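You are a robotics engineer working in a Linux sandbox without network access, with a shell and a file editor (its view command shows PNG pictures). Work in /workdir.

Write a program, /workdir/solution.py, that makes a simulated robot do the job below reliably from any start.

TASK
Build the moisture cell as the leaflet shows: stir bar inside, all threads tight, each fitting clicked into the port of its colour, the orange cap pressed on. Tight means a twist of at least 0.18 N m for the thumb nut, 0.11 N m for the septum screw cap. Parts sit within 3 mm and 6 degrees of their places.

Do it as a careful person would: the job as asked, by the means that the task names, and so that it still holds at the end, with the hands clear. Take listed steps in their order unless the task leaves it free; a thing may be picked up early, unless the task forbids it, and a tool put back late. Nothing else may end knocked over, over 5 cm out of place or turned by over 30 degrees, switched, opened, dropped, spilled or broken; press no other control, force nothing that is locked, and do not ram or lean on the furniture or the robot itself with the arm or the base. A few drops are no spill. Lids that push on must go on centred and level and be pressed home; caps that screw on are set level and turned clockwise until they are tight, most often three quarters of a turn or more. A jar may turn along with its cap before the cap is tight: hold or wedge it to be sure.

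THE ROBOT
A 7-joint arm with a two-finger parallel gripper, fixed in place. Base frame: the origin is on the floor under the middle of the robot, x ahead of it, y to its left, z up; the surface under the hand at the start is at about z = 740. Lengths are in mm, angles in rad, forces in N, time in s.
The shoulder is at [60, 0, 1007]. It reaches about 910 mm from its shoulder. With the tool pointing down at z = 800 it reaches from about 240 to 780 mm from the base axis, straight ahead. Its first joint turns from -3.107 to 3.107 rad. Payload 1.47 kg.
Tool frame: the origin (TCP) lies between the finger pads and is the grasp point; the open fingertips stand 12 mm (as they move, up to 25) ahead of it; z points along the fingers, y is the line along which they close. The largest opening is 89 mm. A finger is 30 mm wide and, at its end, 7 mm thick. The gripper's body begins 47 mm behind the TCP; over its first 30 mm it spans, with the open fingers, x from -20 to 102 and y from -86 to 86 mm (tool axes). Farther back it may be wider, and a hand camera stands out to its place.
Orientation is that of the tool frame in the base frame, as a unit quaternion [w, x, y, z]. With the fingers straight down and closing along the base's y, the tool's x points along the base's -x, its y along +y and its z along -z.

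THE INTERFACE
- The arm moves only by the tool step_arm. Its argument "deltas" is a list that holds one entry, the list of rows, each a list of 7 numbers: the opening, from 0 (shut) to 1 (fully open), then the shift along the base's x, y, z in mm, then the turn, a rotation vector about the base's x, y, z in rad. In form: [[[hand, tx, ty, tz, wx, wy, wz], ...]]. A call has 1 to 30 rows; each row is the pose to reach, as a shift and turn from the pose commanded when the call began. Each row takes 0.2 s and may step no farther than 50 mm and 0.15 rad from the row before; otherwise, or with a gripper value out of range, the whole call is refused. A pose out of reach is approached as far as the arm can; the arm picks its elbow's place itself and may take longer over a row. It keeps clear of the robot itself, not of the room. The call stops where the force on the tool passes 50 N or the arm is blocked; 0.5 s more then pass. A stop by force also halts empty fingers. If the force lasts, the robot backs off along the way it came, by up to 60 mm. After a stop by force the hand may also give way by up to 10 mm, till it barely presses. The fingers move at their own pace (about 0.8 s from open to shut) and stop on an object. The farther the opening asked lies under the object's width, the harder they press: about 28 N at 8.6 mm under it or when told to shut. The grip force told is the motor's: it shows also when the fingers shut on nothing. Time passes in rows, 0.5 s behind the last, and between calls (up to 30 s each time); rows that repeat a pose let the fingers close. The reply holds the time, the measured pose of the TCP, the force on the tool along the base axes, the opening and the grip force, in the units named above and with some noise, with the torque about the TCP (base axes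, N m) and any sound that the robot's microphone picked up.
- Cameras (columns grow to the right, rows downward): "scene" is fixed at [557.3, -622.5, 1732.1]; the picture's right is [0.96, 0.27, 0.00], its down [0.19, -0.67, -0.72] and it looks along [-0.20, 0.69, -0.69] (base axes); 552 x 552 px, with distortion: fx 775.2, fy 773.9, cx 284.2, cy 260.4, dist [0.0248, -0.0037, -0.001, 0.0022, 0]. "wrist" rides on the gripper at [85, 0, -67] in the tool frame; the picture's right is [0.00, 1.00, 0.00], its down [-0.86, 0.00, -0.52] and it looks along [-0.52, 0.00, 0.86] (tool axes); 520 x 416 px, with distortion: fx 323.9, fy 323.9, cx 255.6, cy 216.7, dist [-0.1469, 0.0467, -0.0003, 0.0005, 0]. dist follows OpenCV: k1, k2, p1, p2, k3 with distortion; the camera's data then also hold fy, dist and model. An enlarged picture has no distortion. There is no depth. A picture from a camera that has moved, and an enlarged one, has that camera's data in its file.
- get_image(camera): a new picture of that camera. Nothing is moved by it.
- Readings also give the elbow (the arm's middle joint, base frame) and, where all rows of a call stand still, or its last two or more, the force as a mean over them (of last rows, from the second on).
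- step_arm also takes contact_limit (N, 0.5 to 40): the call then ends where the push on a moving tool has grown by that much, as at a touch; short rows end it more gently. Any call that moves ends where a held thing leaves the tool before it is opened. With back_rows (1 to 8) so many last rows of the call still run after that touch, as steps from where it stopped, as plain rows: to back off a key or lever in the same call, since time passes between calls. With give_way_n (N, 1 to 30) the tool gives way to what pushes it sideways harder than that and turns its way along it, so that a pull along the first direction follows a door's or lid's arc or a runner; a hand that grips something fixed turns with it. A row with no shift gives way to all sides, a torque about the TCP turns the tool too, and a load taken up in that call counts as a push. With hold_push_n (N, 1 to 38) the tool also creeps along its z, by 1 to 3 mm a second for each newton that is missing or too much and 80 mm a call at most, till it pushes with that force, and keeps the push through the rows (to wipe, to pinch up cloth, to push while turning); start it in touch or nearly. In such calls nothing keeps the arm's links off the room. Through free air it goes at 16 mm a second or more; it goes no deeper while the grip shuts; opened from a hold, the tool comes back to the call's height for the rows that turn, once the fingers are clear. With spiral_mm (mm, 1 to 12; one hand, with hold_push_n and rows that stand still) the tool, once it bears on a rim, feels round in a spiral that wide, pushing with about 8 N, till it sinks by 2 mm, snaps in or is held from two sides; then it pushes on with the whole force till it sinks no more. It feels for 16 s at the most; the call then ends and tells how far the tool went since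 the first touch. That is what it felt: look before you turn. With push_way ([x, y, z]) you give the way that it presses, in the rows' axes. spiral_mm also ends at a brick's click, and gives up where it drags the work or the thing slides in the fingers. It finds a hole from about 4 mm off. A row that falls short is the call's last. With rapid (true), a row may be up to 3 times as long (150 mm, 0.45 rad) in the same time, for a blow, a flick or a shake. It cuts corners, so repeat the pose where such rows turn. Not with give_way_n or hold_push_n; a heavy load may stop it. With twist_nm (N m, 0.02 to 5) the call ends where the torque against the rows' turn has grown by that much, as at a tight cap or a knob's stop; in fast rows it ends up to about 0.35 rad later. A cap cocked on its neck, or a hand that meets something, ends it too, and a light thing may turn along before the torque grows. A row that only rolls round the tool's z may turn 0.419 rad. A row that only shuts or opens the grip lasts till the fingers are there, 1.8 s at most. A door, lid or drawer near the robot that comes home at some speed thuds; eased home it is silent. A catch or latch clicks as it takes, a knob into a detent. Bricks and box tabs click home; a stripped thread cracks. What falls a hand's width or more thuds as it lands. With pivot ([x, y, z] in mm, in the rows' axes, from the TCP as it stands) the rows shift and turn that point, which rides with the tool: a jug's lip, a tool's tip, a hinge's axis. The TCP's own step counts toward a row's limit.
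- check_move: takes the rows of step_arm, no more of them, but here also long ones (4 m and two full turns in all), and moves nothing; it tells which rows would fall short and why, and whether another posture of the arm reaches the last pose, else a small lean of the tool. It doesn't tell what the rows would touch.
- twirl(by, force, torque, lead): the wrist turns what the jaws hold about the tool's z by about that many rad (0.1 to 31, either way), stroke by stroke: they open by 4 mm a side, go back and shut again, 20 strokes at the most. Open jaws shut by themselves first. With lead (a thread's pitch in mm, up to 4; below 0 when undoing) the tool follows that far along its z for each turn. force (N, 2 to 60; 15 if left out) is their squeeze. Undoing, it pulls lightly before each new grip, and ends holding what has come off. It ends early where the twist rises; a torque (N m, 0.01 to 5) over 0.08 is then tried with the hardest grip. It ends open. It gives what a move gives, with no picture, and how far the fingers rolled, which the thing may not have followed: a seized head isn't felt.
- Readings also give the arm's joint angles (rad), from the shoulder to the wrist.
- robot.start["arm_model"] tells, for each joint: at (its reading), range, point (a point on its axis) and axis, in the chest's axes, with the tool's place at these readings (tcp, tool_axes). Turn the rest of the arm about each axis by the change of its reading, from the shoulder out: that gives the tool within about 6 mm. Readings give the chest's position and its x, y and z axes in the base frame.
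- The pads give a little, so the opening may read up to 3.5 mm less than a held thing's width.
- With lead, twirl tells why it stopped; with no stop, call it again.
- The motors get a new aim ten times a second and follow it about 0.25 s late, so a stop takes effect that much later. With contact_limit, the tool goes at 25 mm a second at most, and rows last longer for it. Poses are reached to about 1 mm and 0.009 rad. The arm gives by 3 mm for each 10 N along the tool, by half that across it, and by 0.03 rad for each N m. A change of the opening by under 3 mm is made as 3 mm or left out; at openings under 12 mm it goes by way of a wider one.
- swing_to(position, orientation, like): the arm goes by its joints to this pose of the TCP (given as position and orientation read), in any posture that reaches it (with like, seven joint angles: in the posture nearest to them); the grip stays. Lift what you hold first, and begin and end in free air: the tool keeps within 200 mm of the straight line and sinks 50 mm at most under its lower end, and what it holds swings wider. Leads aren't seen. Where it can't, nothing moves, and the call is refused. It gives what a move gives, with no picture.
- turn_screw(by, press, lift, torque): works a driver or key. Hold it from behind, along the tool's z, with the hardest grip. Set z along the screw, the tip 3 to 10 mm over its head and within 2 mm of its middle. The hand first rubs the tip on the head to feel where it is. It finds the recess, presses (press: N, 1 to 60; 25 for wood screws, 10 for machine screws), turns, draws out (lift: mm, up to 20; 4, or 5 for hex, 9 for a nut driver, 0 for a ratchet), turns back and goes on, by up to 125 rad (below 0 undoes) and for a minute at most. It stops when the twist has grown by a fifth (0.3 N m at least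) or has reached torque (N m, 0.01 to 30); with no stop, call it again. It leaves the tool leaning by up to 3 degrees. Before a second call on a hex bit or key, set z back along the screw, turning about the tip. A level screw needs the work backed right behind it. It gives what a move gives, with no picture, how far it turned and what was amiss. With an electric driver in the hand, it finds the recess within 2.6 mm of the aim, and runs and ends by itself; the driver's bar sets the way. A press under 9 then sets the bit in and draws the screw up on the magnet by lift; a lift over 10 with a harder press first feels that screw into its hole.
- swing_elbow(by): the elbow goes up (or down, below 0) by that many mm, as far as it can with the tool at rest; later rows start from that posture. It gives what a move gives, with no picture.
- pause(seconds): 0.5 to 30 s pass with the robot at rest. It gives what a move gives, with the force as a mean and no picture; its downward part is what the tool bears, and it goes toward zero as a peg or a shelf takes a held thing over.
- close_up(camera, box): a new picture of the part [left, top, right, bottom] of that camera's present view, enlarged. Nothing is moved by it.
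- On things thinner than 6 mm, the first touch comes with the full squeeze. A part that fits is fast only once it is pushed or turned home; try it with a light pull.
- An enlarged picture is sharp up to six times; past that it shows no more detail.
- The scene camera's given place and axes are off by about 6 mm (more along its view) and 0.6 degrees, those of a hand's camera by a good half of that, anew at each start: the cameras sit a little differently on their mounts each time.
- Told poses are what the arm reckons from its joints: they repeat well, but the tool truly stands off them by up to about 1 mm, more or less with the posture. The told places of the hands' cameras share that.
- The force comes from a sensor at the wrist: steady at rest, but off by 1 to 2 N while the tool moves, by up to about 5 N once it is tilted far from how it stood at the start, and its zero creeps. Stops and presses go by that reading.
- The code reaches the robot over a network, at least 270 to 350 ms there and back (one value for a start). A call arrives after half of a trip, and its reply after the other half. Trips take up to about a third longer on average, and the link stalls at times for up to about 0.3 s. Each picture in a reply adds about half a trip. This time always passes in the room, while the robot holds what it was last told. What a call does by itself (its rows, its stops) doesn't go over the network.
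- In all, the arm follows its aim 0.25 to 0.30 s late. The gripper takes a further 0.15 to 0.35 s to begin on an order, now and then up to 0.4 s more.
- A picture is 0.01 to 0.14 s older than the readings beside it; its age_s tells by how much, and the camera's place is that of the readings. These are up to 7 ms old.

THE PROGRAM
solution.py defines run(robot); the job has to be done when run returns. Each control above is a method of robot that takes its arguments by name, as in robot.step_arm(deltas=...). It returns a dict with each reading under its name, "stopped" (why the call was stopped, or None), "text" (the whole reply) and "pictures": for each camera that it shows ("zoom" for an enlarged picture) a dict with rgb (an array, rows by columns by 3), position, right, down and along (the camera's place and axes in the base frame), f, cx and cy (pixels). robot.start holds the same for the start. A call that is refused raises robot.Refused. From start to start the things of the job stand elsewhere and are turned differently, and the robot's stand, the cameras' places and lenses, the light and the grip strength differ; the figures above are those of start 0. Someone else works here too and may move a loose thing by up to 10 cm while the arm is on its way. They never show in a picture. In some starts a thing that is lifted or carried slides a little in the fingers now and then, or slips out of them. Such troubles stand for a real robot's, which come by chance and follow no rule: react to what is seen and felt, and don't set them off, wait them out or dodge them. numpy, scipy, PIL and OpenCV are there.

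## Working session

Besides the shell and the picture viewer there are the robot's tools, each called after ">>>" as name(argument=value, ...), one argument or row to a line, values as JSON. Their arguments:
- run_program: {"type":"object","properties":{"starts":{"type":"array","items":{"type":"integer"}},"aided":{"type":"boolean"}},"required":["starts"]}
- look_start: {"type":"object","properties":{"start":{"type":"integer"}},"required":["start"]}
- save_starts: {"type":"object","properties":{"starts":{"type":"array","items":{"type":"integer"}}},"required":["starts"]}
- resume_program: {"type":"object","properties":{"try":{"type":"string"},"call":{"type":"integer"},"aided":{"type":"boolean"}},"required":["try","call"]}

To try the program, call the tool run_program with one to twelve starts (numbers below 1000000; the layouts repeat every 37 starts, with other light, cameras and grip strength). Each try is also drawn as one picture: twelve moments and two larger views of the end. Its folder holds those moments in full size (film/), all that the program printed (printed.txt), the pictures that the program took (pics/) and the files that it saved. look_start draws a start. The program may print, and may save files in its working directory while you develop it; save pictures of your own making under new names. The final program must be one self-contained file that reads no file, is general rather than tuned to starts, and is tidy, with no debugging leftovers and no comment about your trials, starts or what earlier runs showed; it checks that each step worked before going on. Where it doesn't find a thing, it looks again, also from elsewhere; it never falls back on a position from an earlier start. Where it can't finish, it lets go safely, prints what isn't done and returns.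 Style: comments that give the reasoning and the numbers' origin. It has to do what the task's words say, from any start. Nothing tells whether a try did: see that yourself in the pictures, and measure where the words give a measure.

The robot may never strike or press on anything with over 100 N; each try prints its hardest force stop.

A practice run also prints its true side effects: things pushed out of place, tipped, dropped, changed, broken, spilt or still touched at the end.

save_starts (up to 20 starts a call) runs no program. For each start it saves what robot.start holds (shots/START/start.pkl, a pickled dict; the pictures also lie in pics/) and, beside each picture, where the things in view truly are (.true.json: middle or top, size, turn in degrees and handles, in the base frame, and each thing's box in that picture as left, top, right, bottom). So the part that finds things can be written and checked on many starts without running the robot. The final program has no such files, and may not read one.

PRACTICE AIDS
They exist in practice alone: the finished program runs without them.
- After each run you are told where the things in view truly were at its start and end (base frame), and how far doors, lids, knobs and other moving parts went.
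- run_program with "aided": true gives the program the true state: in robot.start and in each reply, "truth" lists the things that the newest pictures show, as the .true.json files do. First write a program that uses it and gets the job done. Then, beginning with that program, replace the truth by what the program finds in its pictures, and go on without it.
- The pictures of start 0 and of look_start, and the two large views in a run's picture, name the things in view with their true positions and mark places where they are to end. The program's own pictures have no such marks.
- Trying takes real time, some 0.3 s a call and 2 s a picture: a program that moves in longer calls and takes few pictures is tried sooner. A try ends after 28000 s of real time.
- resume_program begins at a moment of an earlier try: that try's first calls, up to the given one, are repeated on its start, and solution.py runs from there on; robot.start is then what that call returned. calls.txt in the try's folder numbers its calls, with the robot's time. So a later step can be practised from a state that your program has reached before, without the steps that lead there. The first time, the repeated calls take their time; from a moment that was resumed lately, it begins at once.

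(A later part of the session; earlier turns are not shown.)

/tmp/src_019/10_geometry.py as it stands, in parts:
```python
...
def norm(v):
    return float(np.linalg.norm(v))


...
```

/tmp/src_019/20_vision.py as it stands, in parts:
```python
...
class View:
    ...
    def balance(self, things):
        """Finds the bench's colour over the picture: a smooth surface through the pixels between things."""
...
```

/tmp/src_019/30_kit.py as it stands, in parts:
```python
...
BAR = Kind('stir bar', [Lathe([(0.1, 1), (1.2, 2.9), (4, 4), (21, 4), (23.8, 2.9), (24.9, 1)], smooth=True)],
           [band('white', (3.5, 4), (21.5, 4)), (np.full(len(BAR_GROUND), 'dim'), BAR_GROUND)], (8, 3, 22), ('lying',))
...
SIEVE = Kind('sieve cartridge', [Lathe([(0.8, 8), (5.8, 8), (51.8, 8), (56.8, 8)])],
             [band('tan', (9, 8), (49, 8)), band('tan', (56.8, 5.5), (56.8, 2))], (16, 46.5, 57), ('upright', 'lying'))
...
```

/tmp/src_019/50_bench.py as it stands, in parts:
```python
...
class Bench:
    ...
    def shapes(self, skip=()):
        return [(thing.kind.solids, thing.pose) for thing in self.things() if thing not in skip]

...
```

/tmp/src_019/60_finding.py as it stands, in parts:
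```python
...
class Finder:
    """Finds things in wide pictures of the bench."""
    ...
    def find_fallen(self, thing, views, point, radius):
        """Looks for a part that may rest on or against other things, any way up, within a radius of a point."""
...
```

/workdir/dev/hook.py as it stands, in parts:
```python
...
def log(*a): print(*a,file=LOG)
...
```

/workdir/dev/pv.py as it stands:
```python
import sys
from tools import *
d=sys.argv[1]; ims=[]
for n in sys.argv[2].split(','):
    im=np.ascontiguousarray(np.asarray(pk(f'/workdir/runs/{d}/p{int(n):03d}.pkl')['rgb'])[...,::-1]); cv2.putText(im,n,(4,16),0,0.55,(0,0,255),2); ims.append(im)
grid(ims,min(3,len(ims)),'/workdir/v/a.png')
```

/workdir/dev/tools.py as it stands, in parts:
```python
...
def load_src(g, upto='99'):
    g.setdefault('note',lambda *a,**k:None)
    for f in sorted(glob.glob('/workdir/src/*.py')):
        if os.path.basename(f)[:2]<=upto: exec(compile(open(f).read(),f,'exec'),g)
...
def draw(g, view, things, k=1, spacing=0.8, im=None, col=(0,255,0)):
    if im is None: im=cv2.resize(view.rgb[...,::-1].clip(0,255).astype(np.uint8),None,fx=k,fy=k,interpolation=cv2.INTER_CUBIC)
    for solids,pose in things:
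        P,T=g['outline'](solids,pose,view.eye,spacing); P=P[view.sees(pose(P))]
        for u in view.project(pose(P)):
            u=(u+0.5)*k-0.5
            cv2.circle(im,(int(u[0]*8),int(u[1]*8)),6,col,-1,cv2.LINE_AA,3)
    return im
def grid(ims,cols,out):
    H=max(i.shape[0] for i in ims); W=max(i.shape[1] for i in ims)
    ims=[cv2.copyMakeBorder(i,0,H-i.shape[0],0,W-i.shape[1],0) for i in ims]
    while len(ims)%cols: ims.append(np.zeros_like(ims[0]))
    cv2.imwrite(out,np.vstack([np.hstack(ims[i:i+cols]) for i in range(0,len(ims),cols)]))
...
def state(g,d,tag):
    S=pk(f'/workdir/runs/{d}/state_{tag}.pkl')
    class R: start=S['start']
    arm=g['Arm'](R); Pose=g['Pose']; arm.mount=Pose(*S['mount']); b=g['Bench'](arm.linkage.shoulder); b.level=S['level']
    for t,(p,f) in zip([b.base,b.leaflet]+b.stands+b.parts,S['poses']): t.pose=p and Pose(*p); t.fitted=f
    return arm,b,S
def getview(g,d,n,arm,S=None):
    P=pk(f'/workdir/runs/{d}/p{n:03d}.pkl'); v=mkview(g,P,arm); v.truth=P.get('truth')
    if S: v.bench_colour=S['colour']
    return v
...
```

View /workdir/v/a.png

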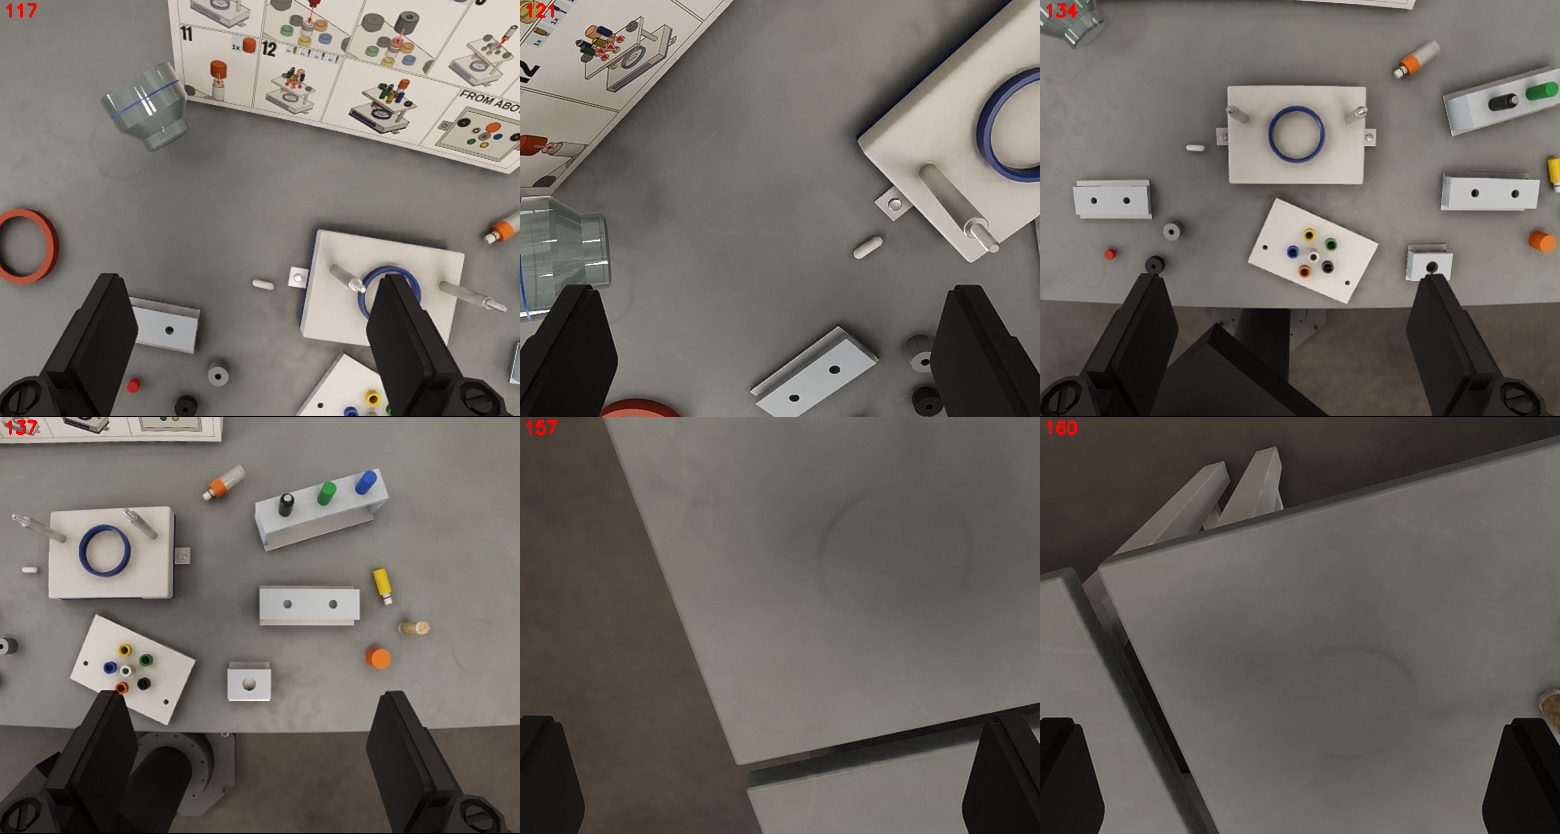

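```bash
cd /workdir/dev; grep -h "^##\|^# fallen" ../runs/020_start41/log.txt | head -14 | cut -c1-170;  grep -h "^##\|^# fallen\|TROUBLE" ../runs/020_start18/log.txt | head -40 | cut -c1-170; grep -n "close_up" ../runs/020_start41/log.txt | awk '{print $1}' | tr '\n' ' ' | cut -c1-300; echo; grep "close_up" ../runs/020_start18/log.txt | awk '{print $1}' | tr '\n' ' '
```

```text
## TAKEN orange cap 0
## DROP orange cap from [ 230.36 -176.72   58.07]
## STUDY 50 orange cap 7 [516.9239011008259, -33.90842730935645, 754.6167715819513] 35
# fallen orange cap 0.61 (array([516.48, -33.23, 752.12]), array([ 0.,  0., -1.]))
## took 3
## RESULT 50 orange cap at [ 288.56 -236.54   12.  ] tilt 180 | truth (array([ 0.52,  0.23, -0.12]), 180)
## TAKEN orange cap 1
## DROP orange cap from [333.95 -95.45  75.09]
## STUDY 99 orange cap 7 [637.6281172853126, -22.02851121184365, 754.6167715819513] 35
# fallen orange cap 0.66 (array([638.14, -22.18, 752.12]), array([ 0.,  0., -1.]))
## took 5
## RESULT 99 orange cap at [ 366.91 -142.8    12.  ] tilt 180 | truth (array([-0.14,  0.18,  0.88]), 0)
## TAKEN glass cell 0
## DROP glass cell from [-161.06   63.71   85.32]
## TAKEN orange cap 0
## DROP orange cap from [340.65 -52.24  56.44]
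## STUDY 52 orange cap 7 [463.7581879100601, -520.455517086503, 755.0762444776495] 35
# fallen orange cap 0.7 (array([ 463.51, -520.7 ,  755.09]), array([ 0.98, -0.22, -0.01]))
## took 2
## RESULT 52 orange cap at [371.31 -15.23  14.51] tilt 91 | truth (array([-0.51, -0.3 , -1.09]), 90)
## TAKEN orange cap 1
## DROP orange cap from [305.16  -7.64 132.48]
## STUDY 75 orange cap 7 [449.1028467787388, -472.15244909264106, 755.0762444776495] 35
# fallen orange cap 0.47 (array([ 446.26, -470.26,  756.32]), array([0.26, 0.01, 0.97]))
## took 2
## RESULT 75 orange cap at [320.86 -32.44  15.74] tilt 15 | truth (array([-0.26,  0.26, -1.32]), 165)
## TAKEN glass cell 0
## DROP glass cell from [-280.9   -69.24   65.21]
## STUDY 102 glass cell 10 [404.00644162862886, 131.45721452470468, 755.0762444776495] 70
# fallen glass cell 0.48 (array([386.89, 145.8 , 790.24]), array([-0.,  0.,  1.]))
## took 8
## RESULT 102 glass cell at [-295.24  -91.35   49.66] tilt 0 | truth (array([ 0.11, -0.8 , -0.24]), 0)
## TAKEN glass cell 1
## DROP glass cell from [-302.48  -91.97   80.35]
## STUDY 125 glass cell 10 [448.3665754383219, 104.00450923990988, 755.0762444776495] 35
# fallen glass cell 0.47 (array([448.46, 103.8 , 779.3 ]), array([ 0.78, -0.48,  0.4 ]))
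## took 10
## RESULT 125 glass cell at [-253.2   -29.81   38.72] tilt 66 | truth (array([ 0.54, -0.8 , -0.3 ]), 66)
## TAKEN dosing tip 0
## DROP dosing tip from [267.88  20.68 144.15]
## STUDY 151 dosing tip 3 [495.66297805751134, -413.85353615049974, 755.0762444776495] 70
# fallen dosing tip 0.17 (array([ 471.97, -425.74,  805.18]), array([ 0.45, -0.19, -0.87]))
## took 3
## RESULT 192 dosing tip NOT FOUND [(array([284.62,  -2.68,  12.42]), 90)]
## GAVE UP dosing tip the dosing tip was not found
## TAKEN drying tube 0
## DROP drying tube from [117.91  42.24 146.71]
## STUDY 217 drying tube 6 [536.7029179106482, -273.0634892738265, 755.0762444776495] 35
# fallen drying tube 0.66 (array([ 536.22, -273.51,  750.58]), array([-0.03,  1.  ,  0.  ]))
## took 3
## RESULT 217 drying tube at [124.18  57.67  10.  ] tilt 90 | truth (array([-0.22, -0.49,  0.42]), 90)
## TAKEN drying tube 1
## DROP drying tube from [ 80.81  60.07 129.24]
## STUDY 242 drying tube 6 [571.1151113496595, -359.0875212333127, 755.0762444776495] 35
15:15 17:17 20:20 23:23 25:25 51:30 57:35 72:46 74:48 76:50 88:54 93:58 100:64 113:75 118:78 123:82 140:95 142:97 144:99 156:104 162:109 178:121 180:123 182:125 220:157 223:160 226:163 236:166 275:201 277:203 279:205 289:209 298:215 308:223 310:225 312:227 321:230 330:237 332:239 334:241 341:244 343

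16 18 21 24 26 32 36 47 49 52 55 59 70 72 75 79 85 98 100 102 105 110 121 123 125 129 136 146 148 151 196 201 211 214 217 222 226 238 240 242 246 252 264 266 268 272 276 288 290 293 297 302 312 314 316 336 338 341 344 348 359 361 364 
```

```bash
cd /workdir/dev; python pv.py 020_start41 46,48,50; cp ../v/a.png ../v/b.png; python pv.py 020_start18 146,148,151; python -c "
import cv2,numpy as np
cv2.imwrite('/workdir/v/a.png',np.vstack([cv2.imread('/workdir/v/b.png'),cv2.imread('/workdir/v/a.png')]))"
```

```text
(no output)
```

View /workdir/v/a.png

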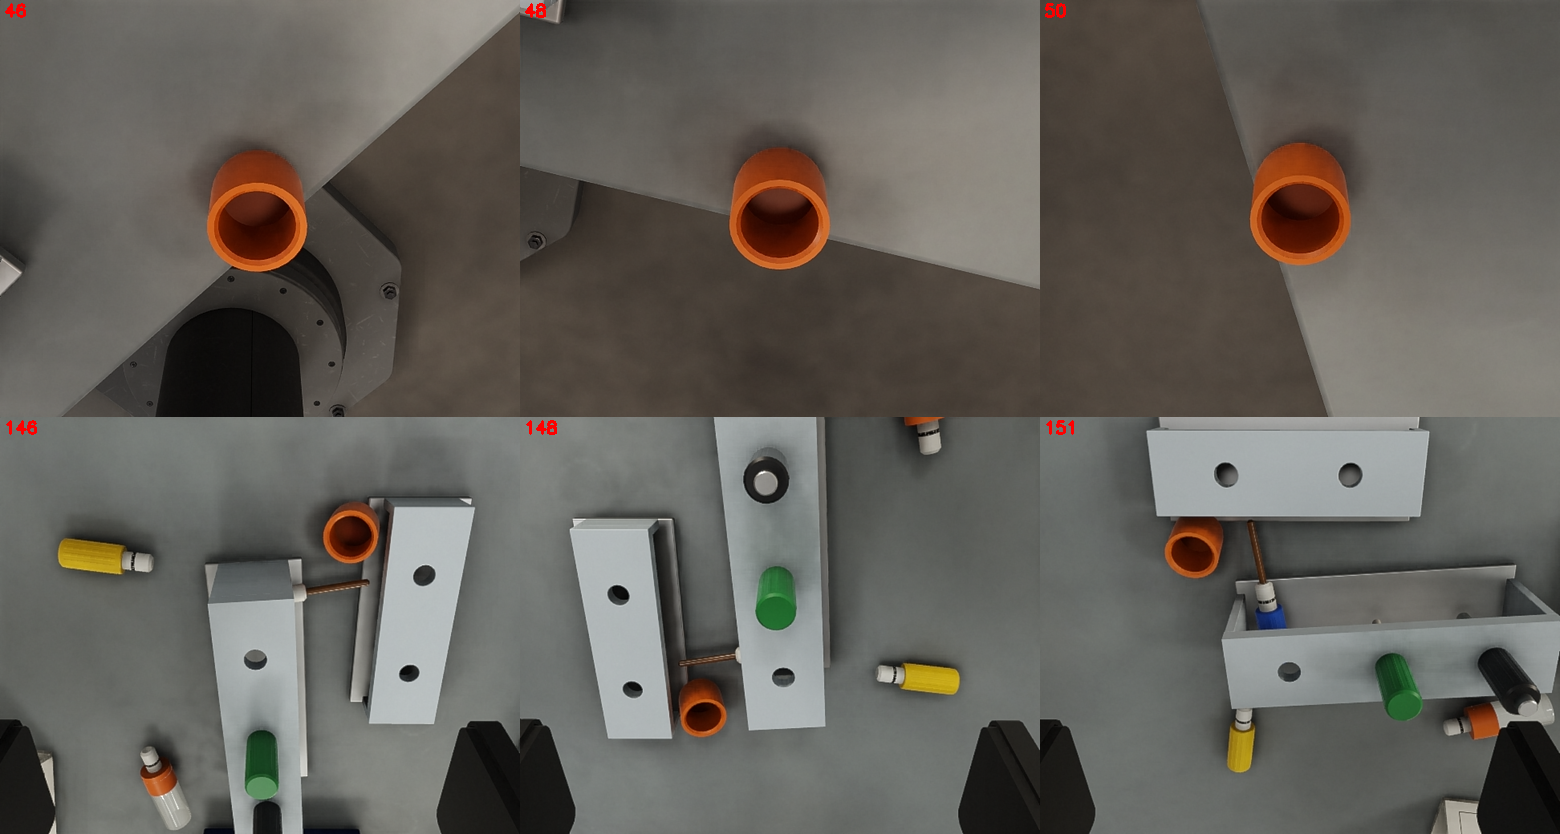

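```bash
cd /workdir/dev; grep -h "^##\|^# fallen\|TROUBLE\|^# park\|^# drag" ../runs/020_start47/log.txt | head -30 | cut -c1-170; grep "close_up" ../runs/020_start47/log.txt | awk '{print $1}' | tr '\n' ' '; echo; grep -h "^##\|^# fallen\|TROUBLE\|^# park\|^# drag" ../runs/020_start42/log.txt | grep -v took | tail -32 | cut -c1-170; grep "close_up" ../runs/020_start42/log.txt | awk '{print $1}' | tr '\n' ' '
```

```text
## TAKEN electrode 0
## DROP electrode from [256.46  33.31 148.17]
## STUDY 51 electrode 4 [658.356215839493, 94.67367810563633, 754.3774022853719] 35
# fallen electrode 0.18 (array([661.06,  77.13, 793.59]), array([ 0.1 ,  0.45, -0.89]))
## took 4
## STUDY 58 electrode 4 [679.4433090237259, 110.30133536069785, 754.3774022853719] 70
# fallen electrode 0.0 None
## took 3
## RESULT 101 electrode at [248.87   4.01   7.55] tilt 90 | truth (array([-7.36, -1.67,  5.57]), 90)
# park electrode
# drag [602.48 101.88 767.85] [ 0.  0. -1.] [ 28.14 -10.39   0.  ]
## STUDY 123 electrode 4 [653.1048582663709, 90.20299777364505, 754.3774022853719] 35
# fallen electrode 0.22 (array([667.21,  87.67, 786.33]), array([-0.01,  0.26, -0.97]))
## took 3
## STUDY 137 electrode 4 [662.6816559411451, 95.08640660168224, 754.3774022853719] 35
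# fallen electrode 0.0 None
## took 5
## STUDY 146 electrode 4 [667.206531267377, 87.67064766382661, 754.3774022853719] 70
# fallen electrode 0.2 (array([666.35,  64.62, 790.11]), array([ 0.14,  0.41, -0.9 ]))
## took 13
# drag [701.29   4.87 767.15] [ 0.14  0.14 -0.98] [-49.51  49.49   0.  ]
## STUDY 166 electrode 4 [662.8844473983146, 95.14485282182953, 754.3774022853719] 35
# fallen electrode 0.2 (array([662.24,  81.83, 779.3 ]), array([ 0.25,  0.51, -0.82]))
## took 6
# drag [692.27  18.09 770.15] [-0.14 -0.14 -0.98] [-49.51  49.49   0.  ]
## STUDY 187 electrode 4 [663.6737101353749, 94.429357392106, 754.3774022853719] 35
# fallen electrode 0.0 None
## took 7
## STUDY 194 electrode 4 [612.2413082909059, 131.6335043168122, 754.3774022853719] 70
# fallen electrode 0.2 (array([638.41, 103.91, 783.52]), array([ 0.62, -0.23, -0.75]))
15 17 20 23 25 29 36 46 49 51 54 56 58 118 121 123 126 132 135 137 141 144 146 161 164 166 182 185 187 190 192 194 209 212 214 217 224 231 242 249 254 264 268 279 281 283 
# fallen glass cell 0.16 (array([536.73, 380.62, 836.01]), array([ 0.69,  0.67, -0.28]))
## RESULT 145 glass cell at [617.28  -5.36  38.72] tilt 66 | truth (array([-213.7 ,  353.05,   -0.82]), 66)
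# park glass cell
# TROUBLE the fingers can not get at the glass cell
# park glass cell
# TROUBLE the fingers can not get at the glass cell
# park glass cell
## GAVE UP glass cell the fingers can not get at the glass cell
## TAKEN stir bar 0
## DROP stir bar from [-201.75   68.61   79.45]
## STUDY 171 stir bar 14 [383.9058519901309, 524.6232561761797, 755.5999619756643] 70
# fallen stir bar 0.0 None
## RESULT 213 stir bar at [-327.05  134.9     3.5 ] tilt 90 | truth (array([ 0.41, -2.72, -0.6 ]), 90)
## TAKEN stir bar 1
## DROP stir bar from [-315.35  -58.22   33.81]
## STUDY 237 stir bar 14 [212.20887568039933, 515.970700352912, 755.5999619756643] 70
# fallen stir bar 0.0 None
## STUDY 288 stir bar 14 [407.23365233991746, 412.29897596679393, 755.5999619756643] 35
# fallen stir bar 0.0 None
## RESULT 288 stir bar at [-103.83    0.96    3.5 ] tilt 90 | truth (array([-205.23,  157.7 ,   -0.6 ]), 90)
## TAKEN dosing tip 0
## DROP dosing tip from [278.98 -22.18 159.96]
## STUDY 312 dosing tip 3 [657.1413569739858, 125.68492928001987, 755.5999619756643] 70
# fallen dosing tip 0.0 None
## RESULT 354 dosing tip NOT FOUND [(array([ 359.33, -369.47, -733.1 ]), 90)]
## GAVE UP dosing tip the dosing tip was not found
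# park port stopper
## TAKEN port stopper 0
## DROP port stopper from [ 337.04 -100.65   53.14]
## STUDY 408 port stopper 5 [616.8130156025729, 1.6624291929359831, 755.5999619756643] 35
# fallen port stopper 0.38 (array([618.99,   2.26, 753.96]), array([-0.86,  0.48, -0.17]))
## RESULT 408 port stopper at [ 335.56 -140.14   12.86] tilt 100 | truth (array([-2.99, -1.26, -5.96]), 90)
15 17 20 23 25 29 34 45 47 49 52 56 67 69 71 74 79 89 91 93 97 99 101 149 155 167 169 171 217 221 233 235 237 282 284 288 293 298 308 310 312 359 367 373 376 386 389 393 404 406 408 
```

```bash
cd /workdir/dev; python pv.py 020_start47 46,49,51; cp ../v/a.png ../v/b.png; python pv.py 020_start42 404,406,408; python -c "
import cv2,numpy as np
cv2.imwrite('/workdir/v/a.png',np.vstack([cv2.imread('/workdir/v/b.png'),cv2.imread('/workdir/v/a.png')]))"
```

```text
(no output)
```

View /workdir/v/a.png

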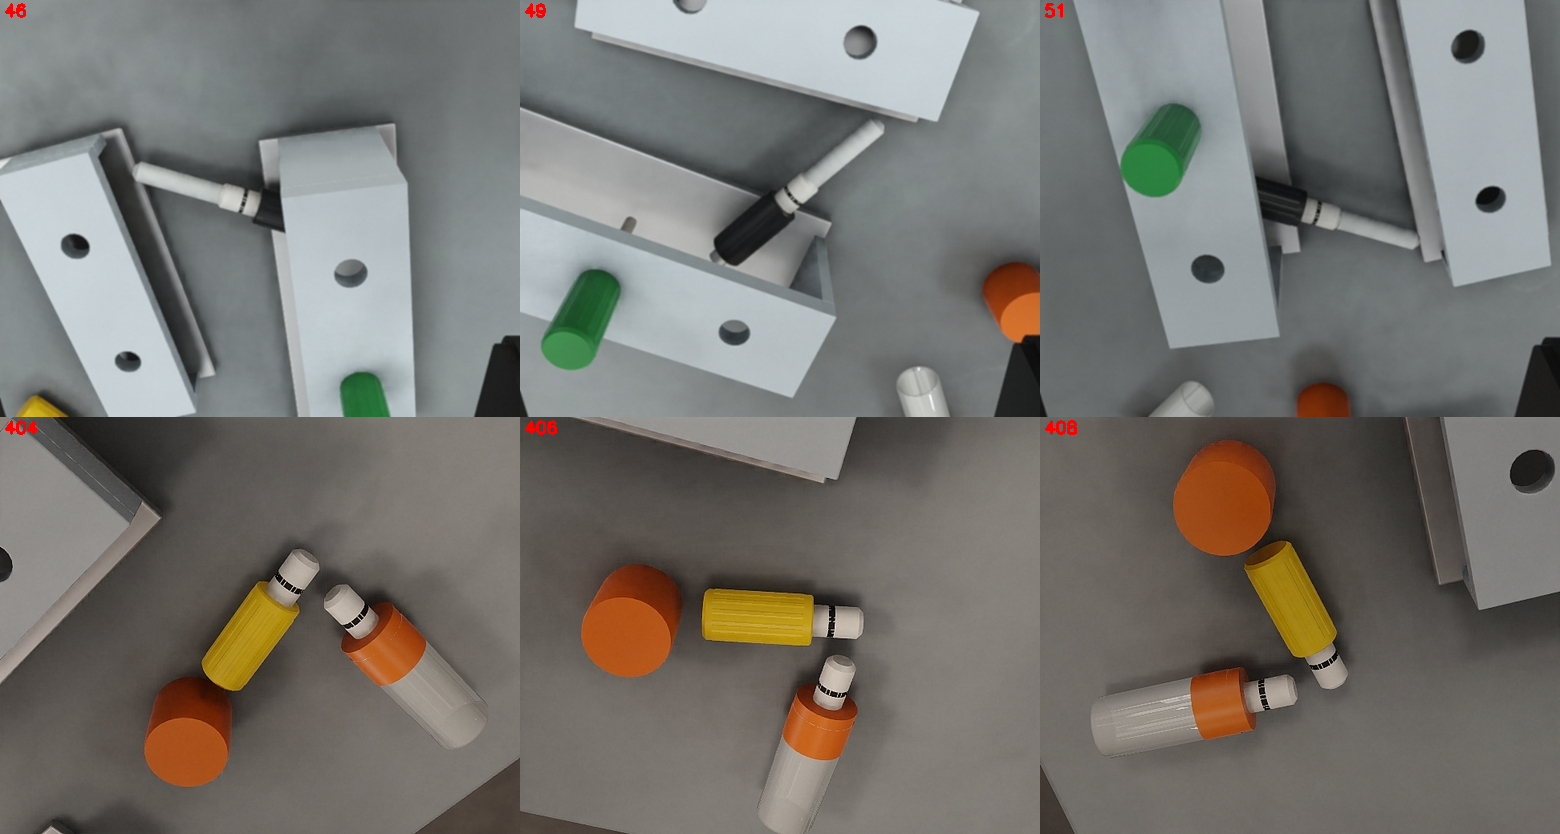

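```bash
cd /workdir/dev; grep "close_up\|get_image" ../runs/020_start43/log.txt | awk '{print $1$2}' | tr '\n' ' ' | cut -c1-700; python pv.py 020_start43 112,116,120
```

```text
3get_image 6get_image 9get_image 12get_image 15close_up 17close_up 20close_up 23close_up 25close_up 30close_up 35close_up 42get_image 45close_up 47close_up 49close_up 52close_up 59close_up 66get_image 69close_up 71close_up 74close_up 79close_up 83close_up 90get_image 93close_up 95close_up 97close_up 100close_up 104close_up 112get_image 115close_up 117close_up 120close_up 124get_image 127get_image 130get_image 133get_image 136get_image 139get_image 142get_image 145get_image 148get_image 151get_image 154get_image 157get_image 160get_image 165close_up 170close_up 178get_image 183get_image 186get_image 189get_image 192get_image 195get_image 198get_image 201get_image 204get_image 207get_image 211Traceback (most recent call last):
  File "/workdir/dev/pv.py", line 5, in <module>
    im=np.ascontiguousarray(np.asarray(pk(f'/workdir/runs/{d}/p{int(n):03d}.pkl')['rgb'])[...,::-1]); cv2.putText(im,n,(4,16),0,0.55,(0,0,255),2); ims.append(im)
                                       ~~^^^^^^^^^^^^^^^^^^^^^^^^^^^^^^^^^^^^^^^^
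  File "/workdir/dev/tools.py", line 8, in pk
    def pk(f): return pickle.load(open(f,'rb'))
                                  ~~~~^^^^^^^^
FileNotFoundError: [Errno 2] No such file or directory: '/workdir/runs/020_start43/p116.pkl'
```

```bash
cd /workdir/dev; python pv.py 020_start43 112,115,117; cat > t50.py <<'EOF'
# offline re-run of the studies of a drop-test run
from tools import *
import re, ast
load_src(globals())
TN={'cell stir bar':'stir bar','cell lid':'lid','platinum electrode':'electrode','drying tube cap':'orange cap'}
def studies(d):
    L=open(f'/workdir/runs/{d}/log.txt').read().splitlines(); cu=[]; out=[]; last=0
    for l in L:
        if re.match(r'\d+ close_up',l): cu.append(int(l.split()[0]))
        if re.match(r'\d+ get_image',l) or l.startswith('# inspect') or l.startswith('# fallen') or l.startswith('# in hand'): cu=[] if not l.startswith('# fallen') else []
        m=re.match(r'## STUDY (\d+) (.*) (\d+) (\[.*\]) (\d+)',l)
        if m: out.append((int(m[1]),int(m[3]),np.array(ast.literal_eval(m[4])),int(m[5]),cu[-3:]))
    return out
def one(d,n,k,point,radius,cu,show=False):
    arm,b,S=state(globals(),d,'f%03d'%n); F=Finder(b); F.area=S['area']; thing=b.parts[k]; thing.pose=None
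    views=[getview(globals(),d,c,arm,S) for c in cu]
    for v in views: v.balance(b.shapes())
    T=[t for v in views for t in v.truth or [] if TN.get(t['name'],t['name'])==thing.kind.name]
    res=[]
    globals()['note']=lambda *a,**k: res.append(a)
    t0=time.time(); F.find_fallen(thing,views,point,radius)
    _,_,score,best=res[-1]
    t=min(T,key=lambda t:norm(np.array(t['centre'])-(best[0] if best else point)),default=None)
    near=t and norm((np.array(t['centre'])-point)[:2])
    err=best and t and np.array(t['centre'])-best[0]
    tilt=best and math.degrees(math.acos(np.clip(best[1][2],-1,1)))
    good=best and t and norm(err)<3.5 and (abs(tilt-t['tilt'])<6 or thing.kind in(BAR,SIEVE))
    verdict=('ok ' if good else 'FALSE') if thing.pose else ('MISS' if t and near<radius else 'none')
    print(d[-2:],n,thing.kind.name,'r',radius,verdict,'%.2f'%score,'truth at %s'%(t and '%.0f'%near),err,best and '%.0f'%tilt,t and t['tilt'],'%.0fs'%(time.time()-t0),flush=True)
    if show: grid([draw(globals(),v,b.shapes()) for v in views],3,'/workdir/v/a.png')
    return F,views,thing
if __name__=='__main__':
    for a in sys.argv[2:]:
        s,_,ns=a.partition(':'); d=f'{sys.argv[1]}_start{s}'; seen=[]
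        for n,k,p,r,cu in studies(d):
            if ns and str(n) not in ns.split(','): continue
            if not ns and sum(k==j for j in seen)>3: continue
            seen.append(k); one(d,n,k,p,r,cu,bool(ns))
EOF
python t50.py 020 43:120
```

```text
43 120 lid r 70 MISS 0.00 truth at 34 None None 0 44s
```

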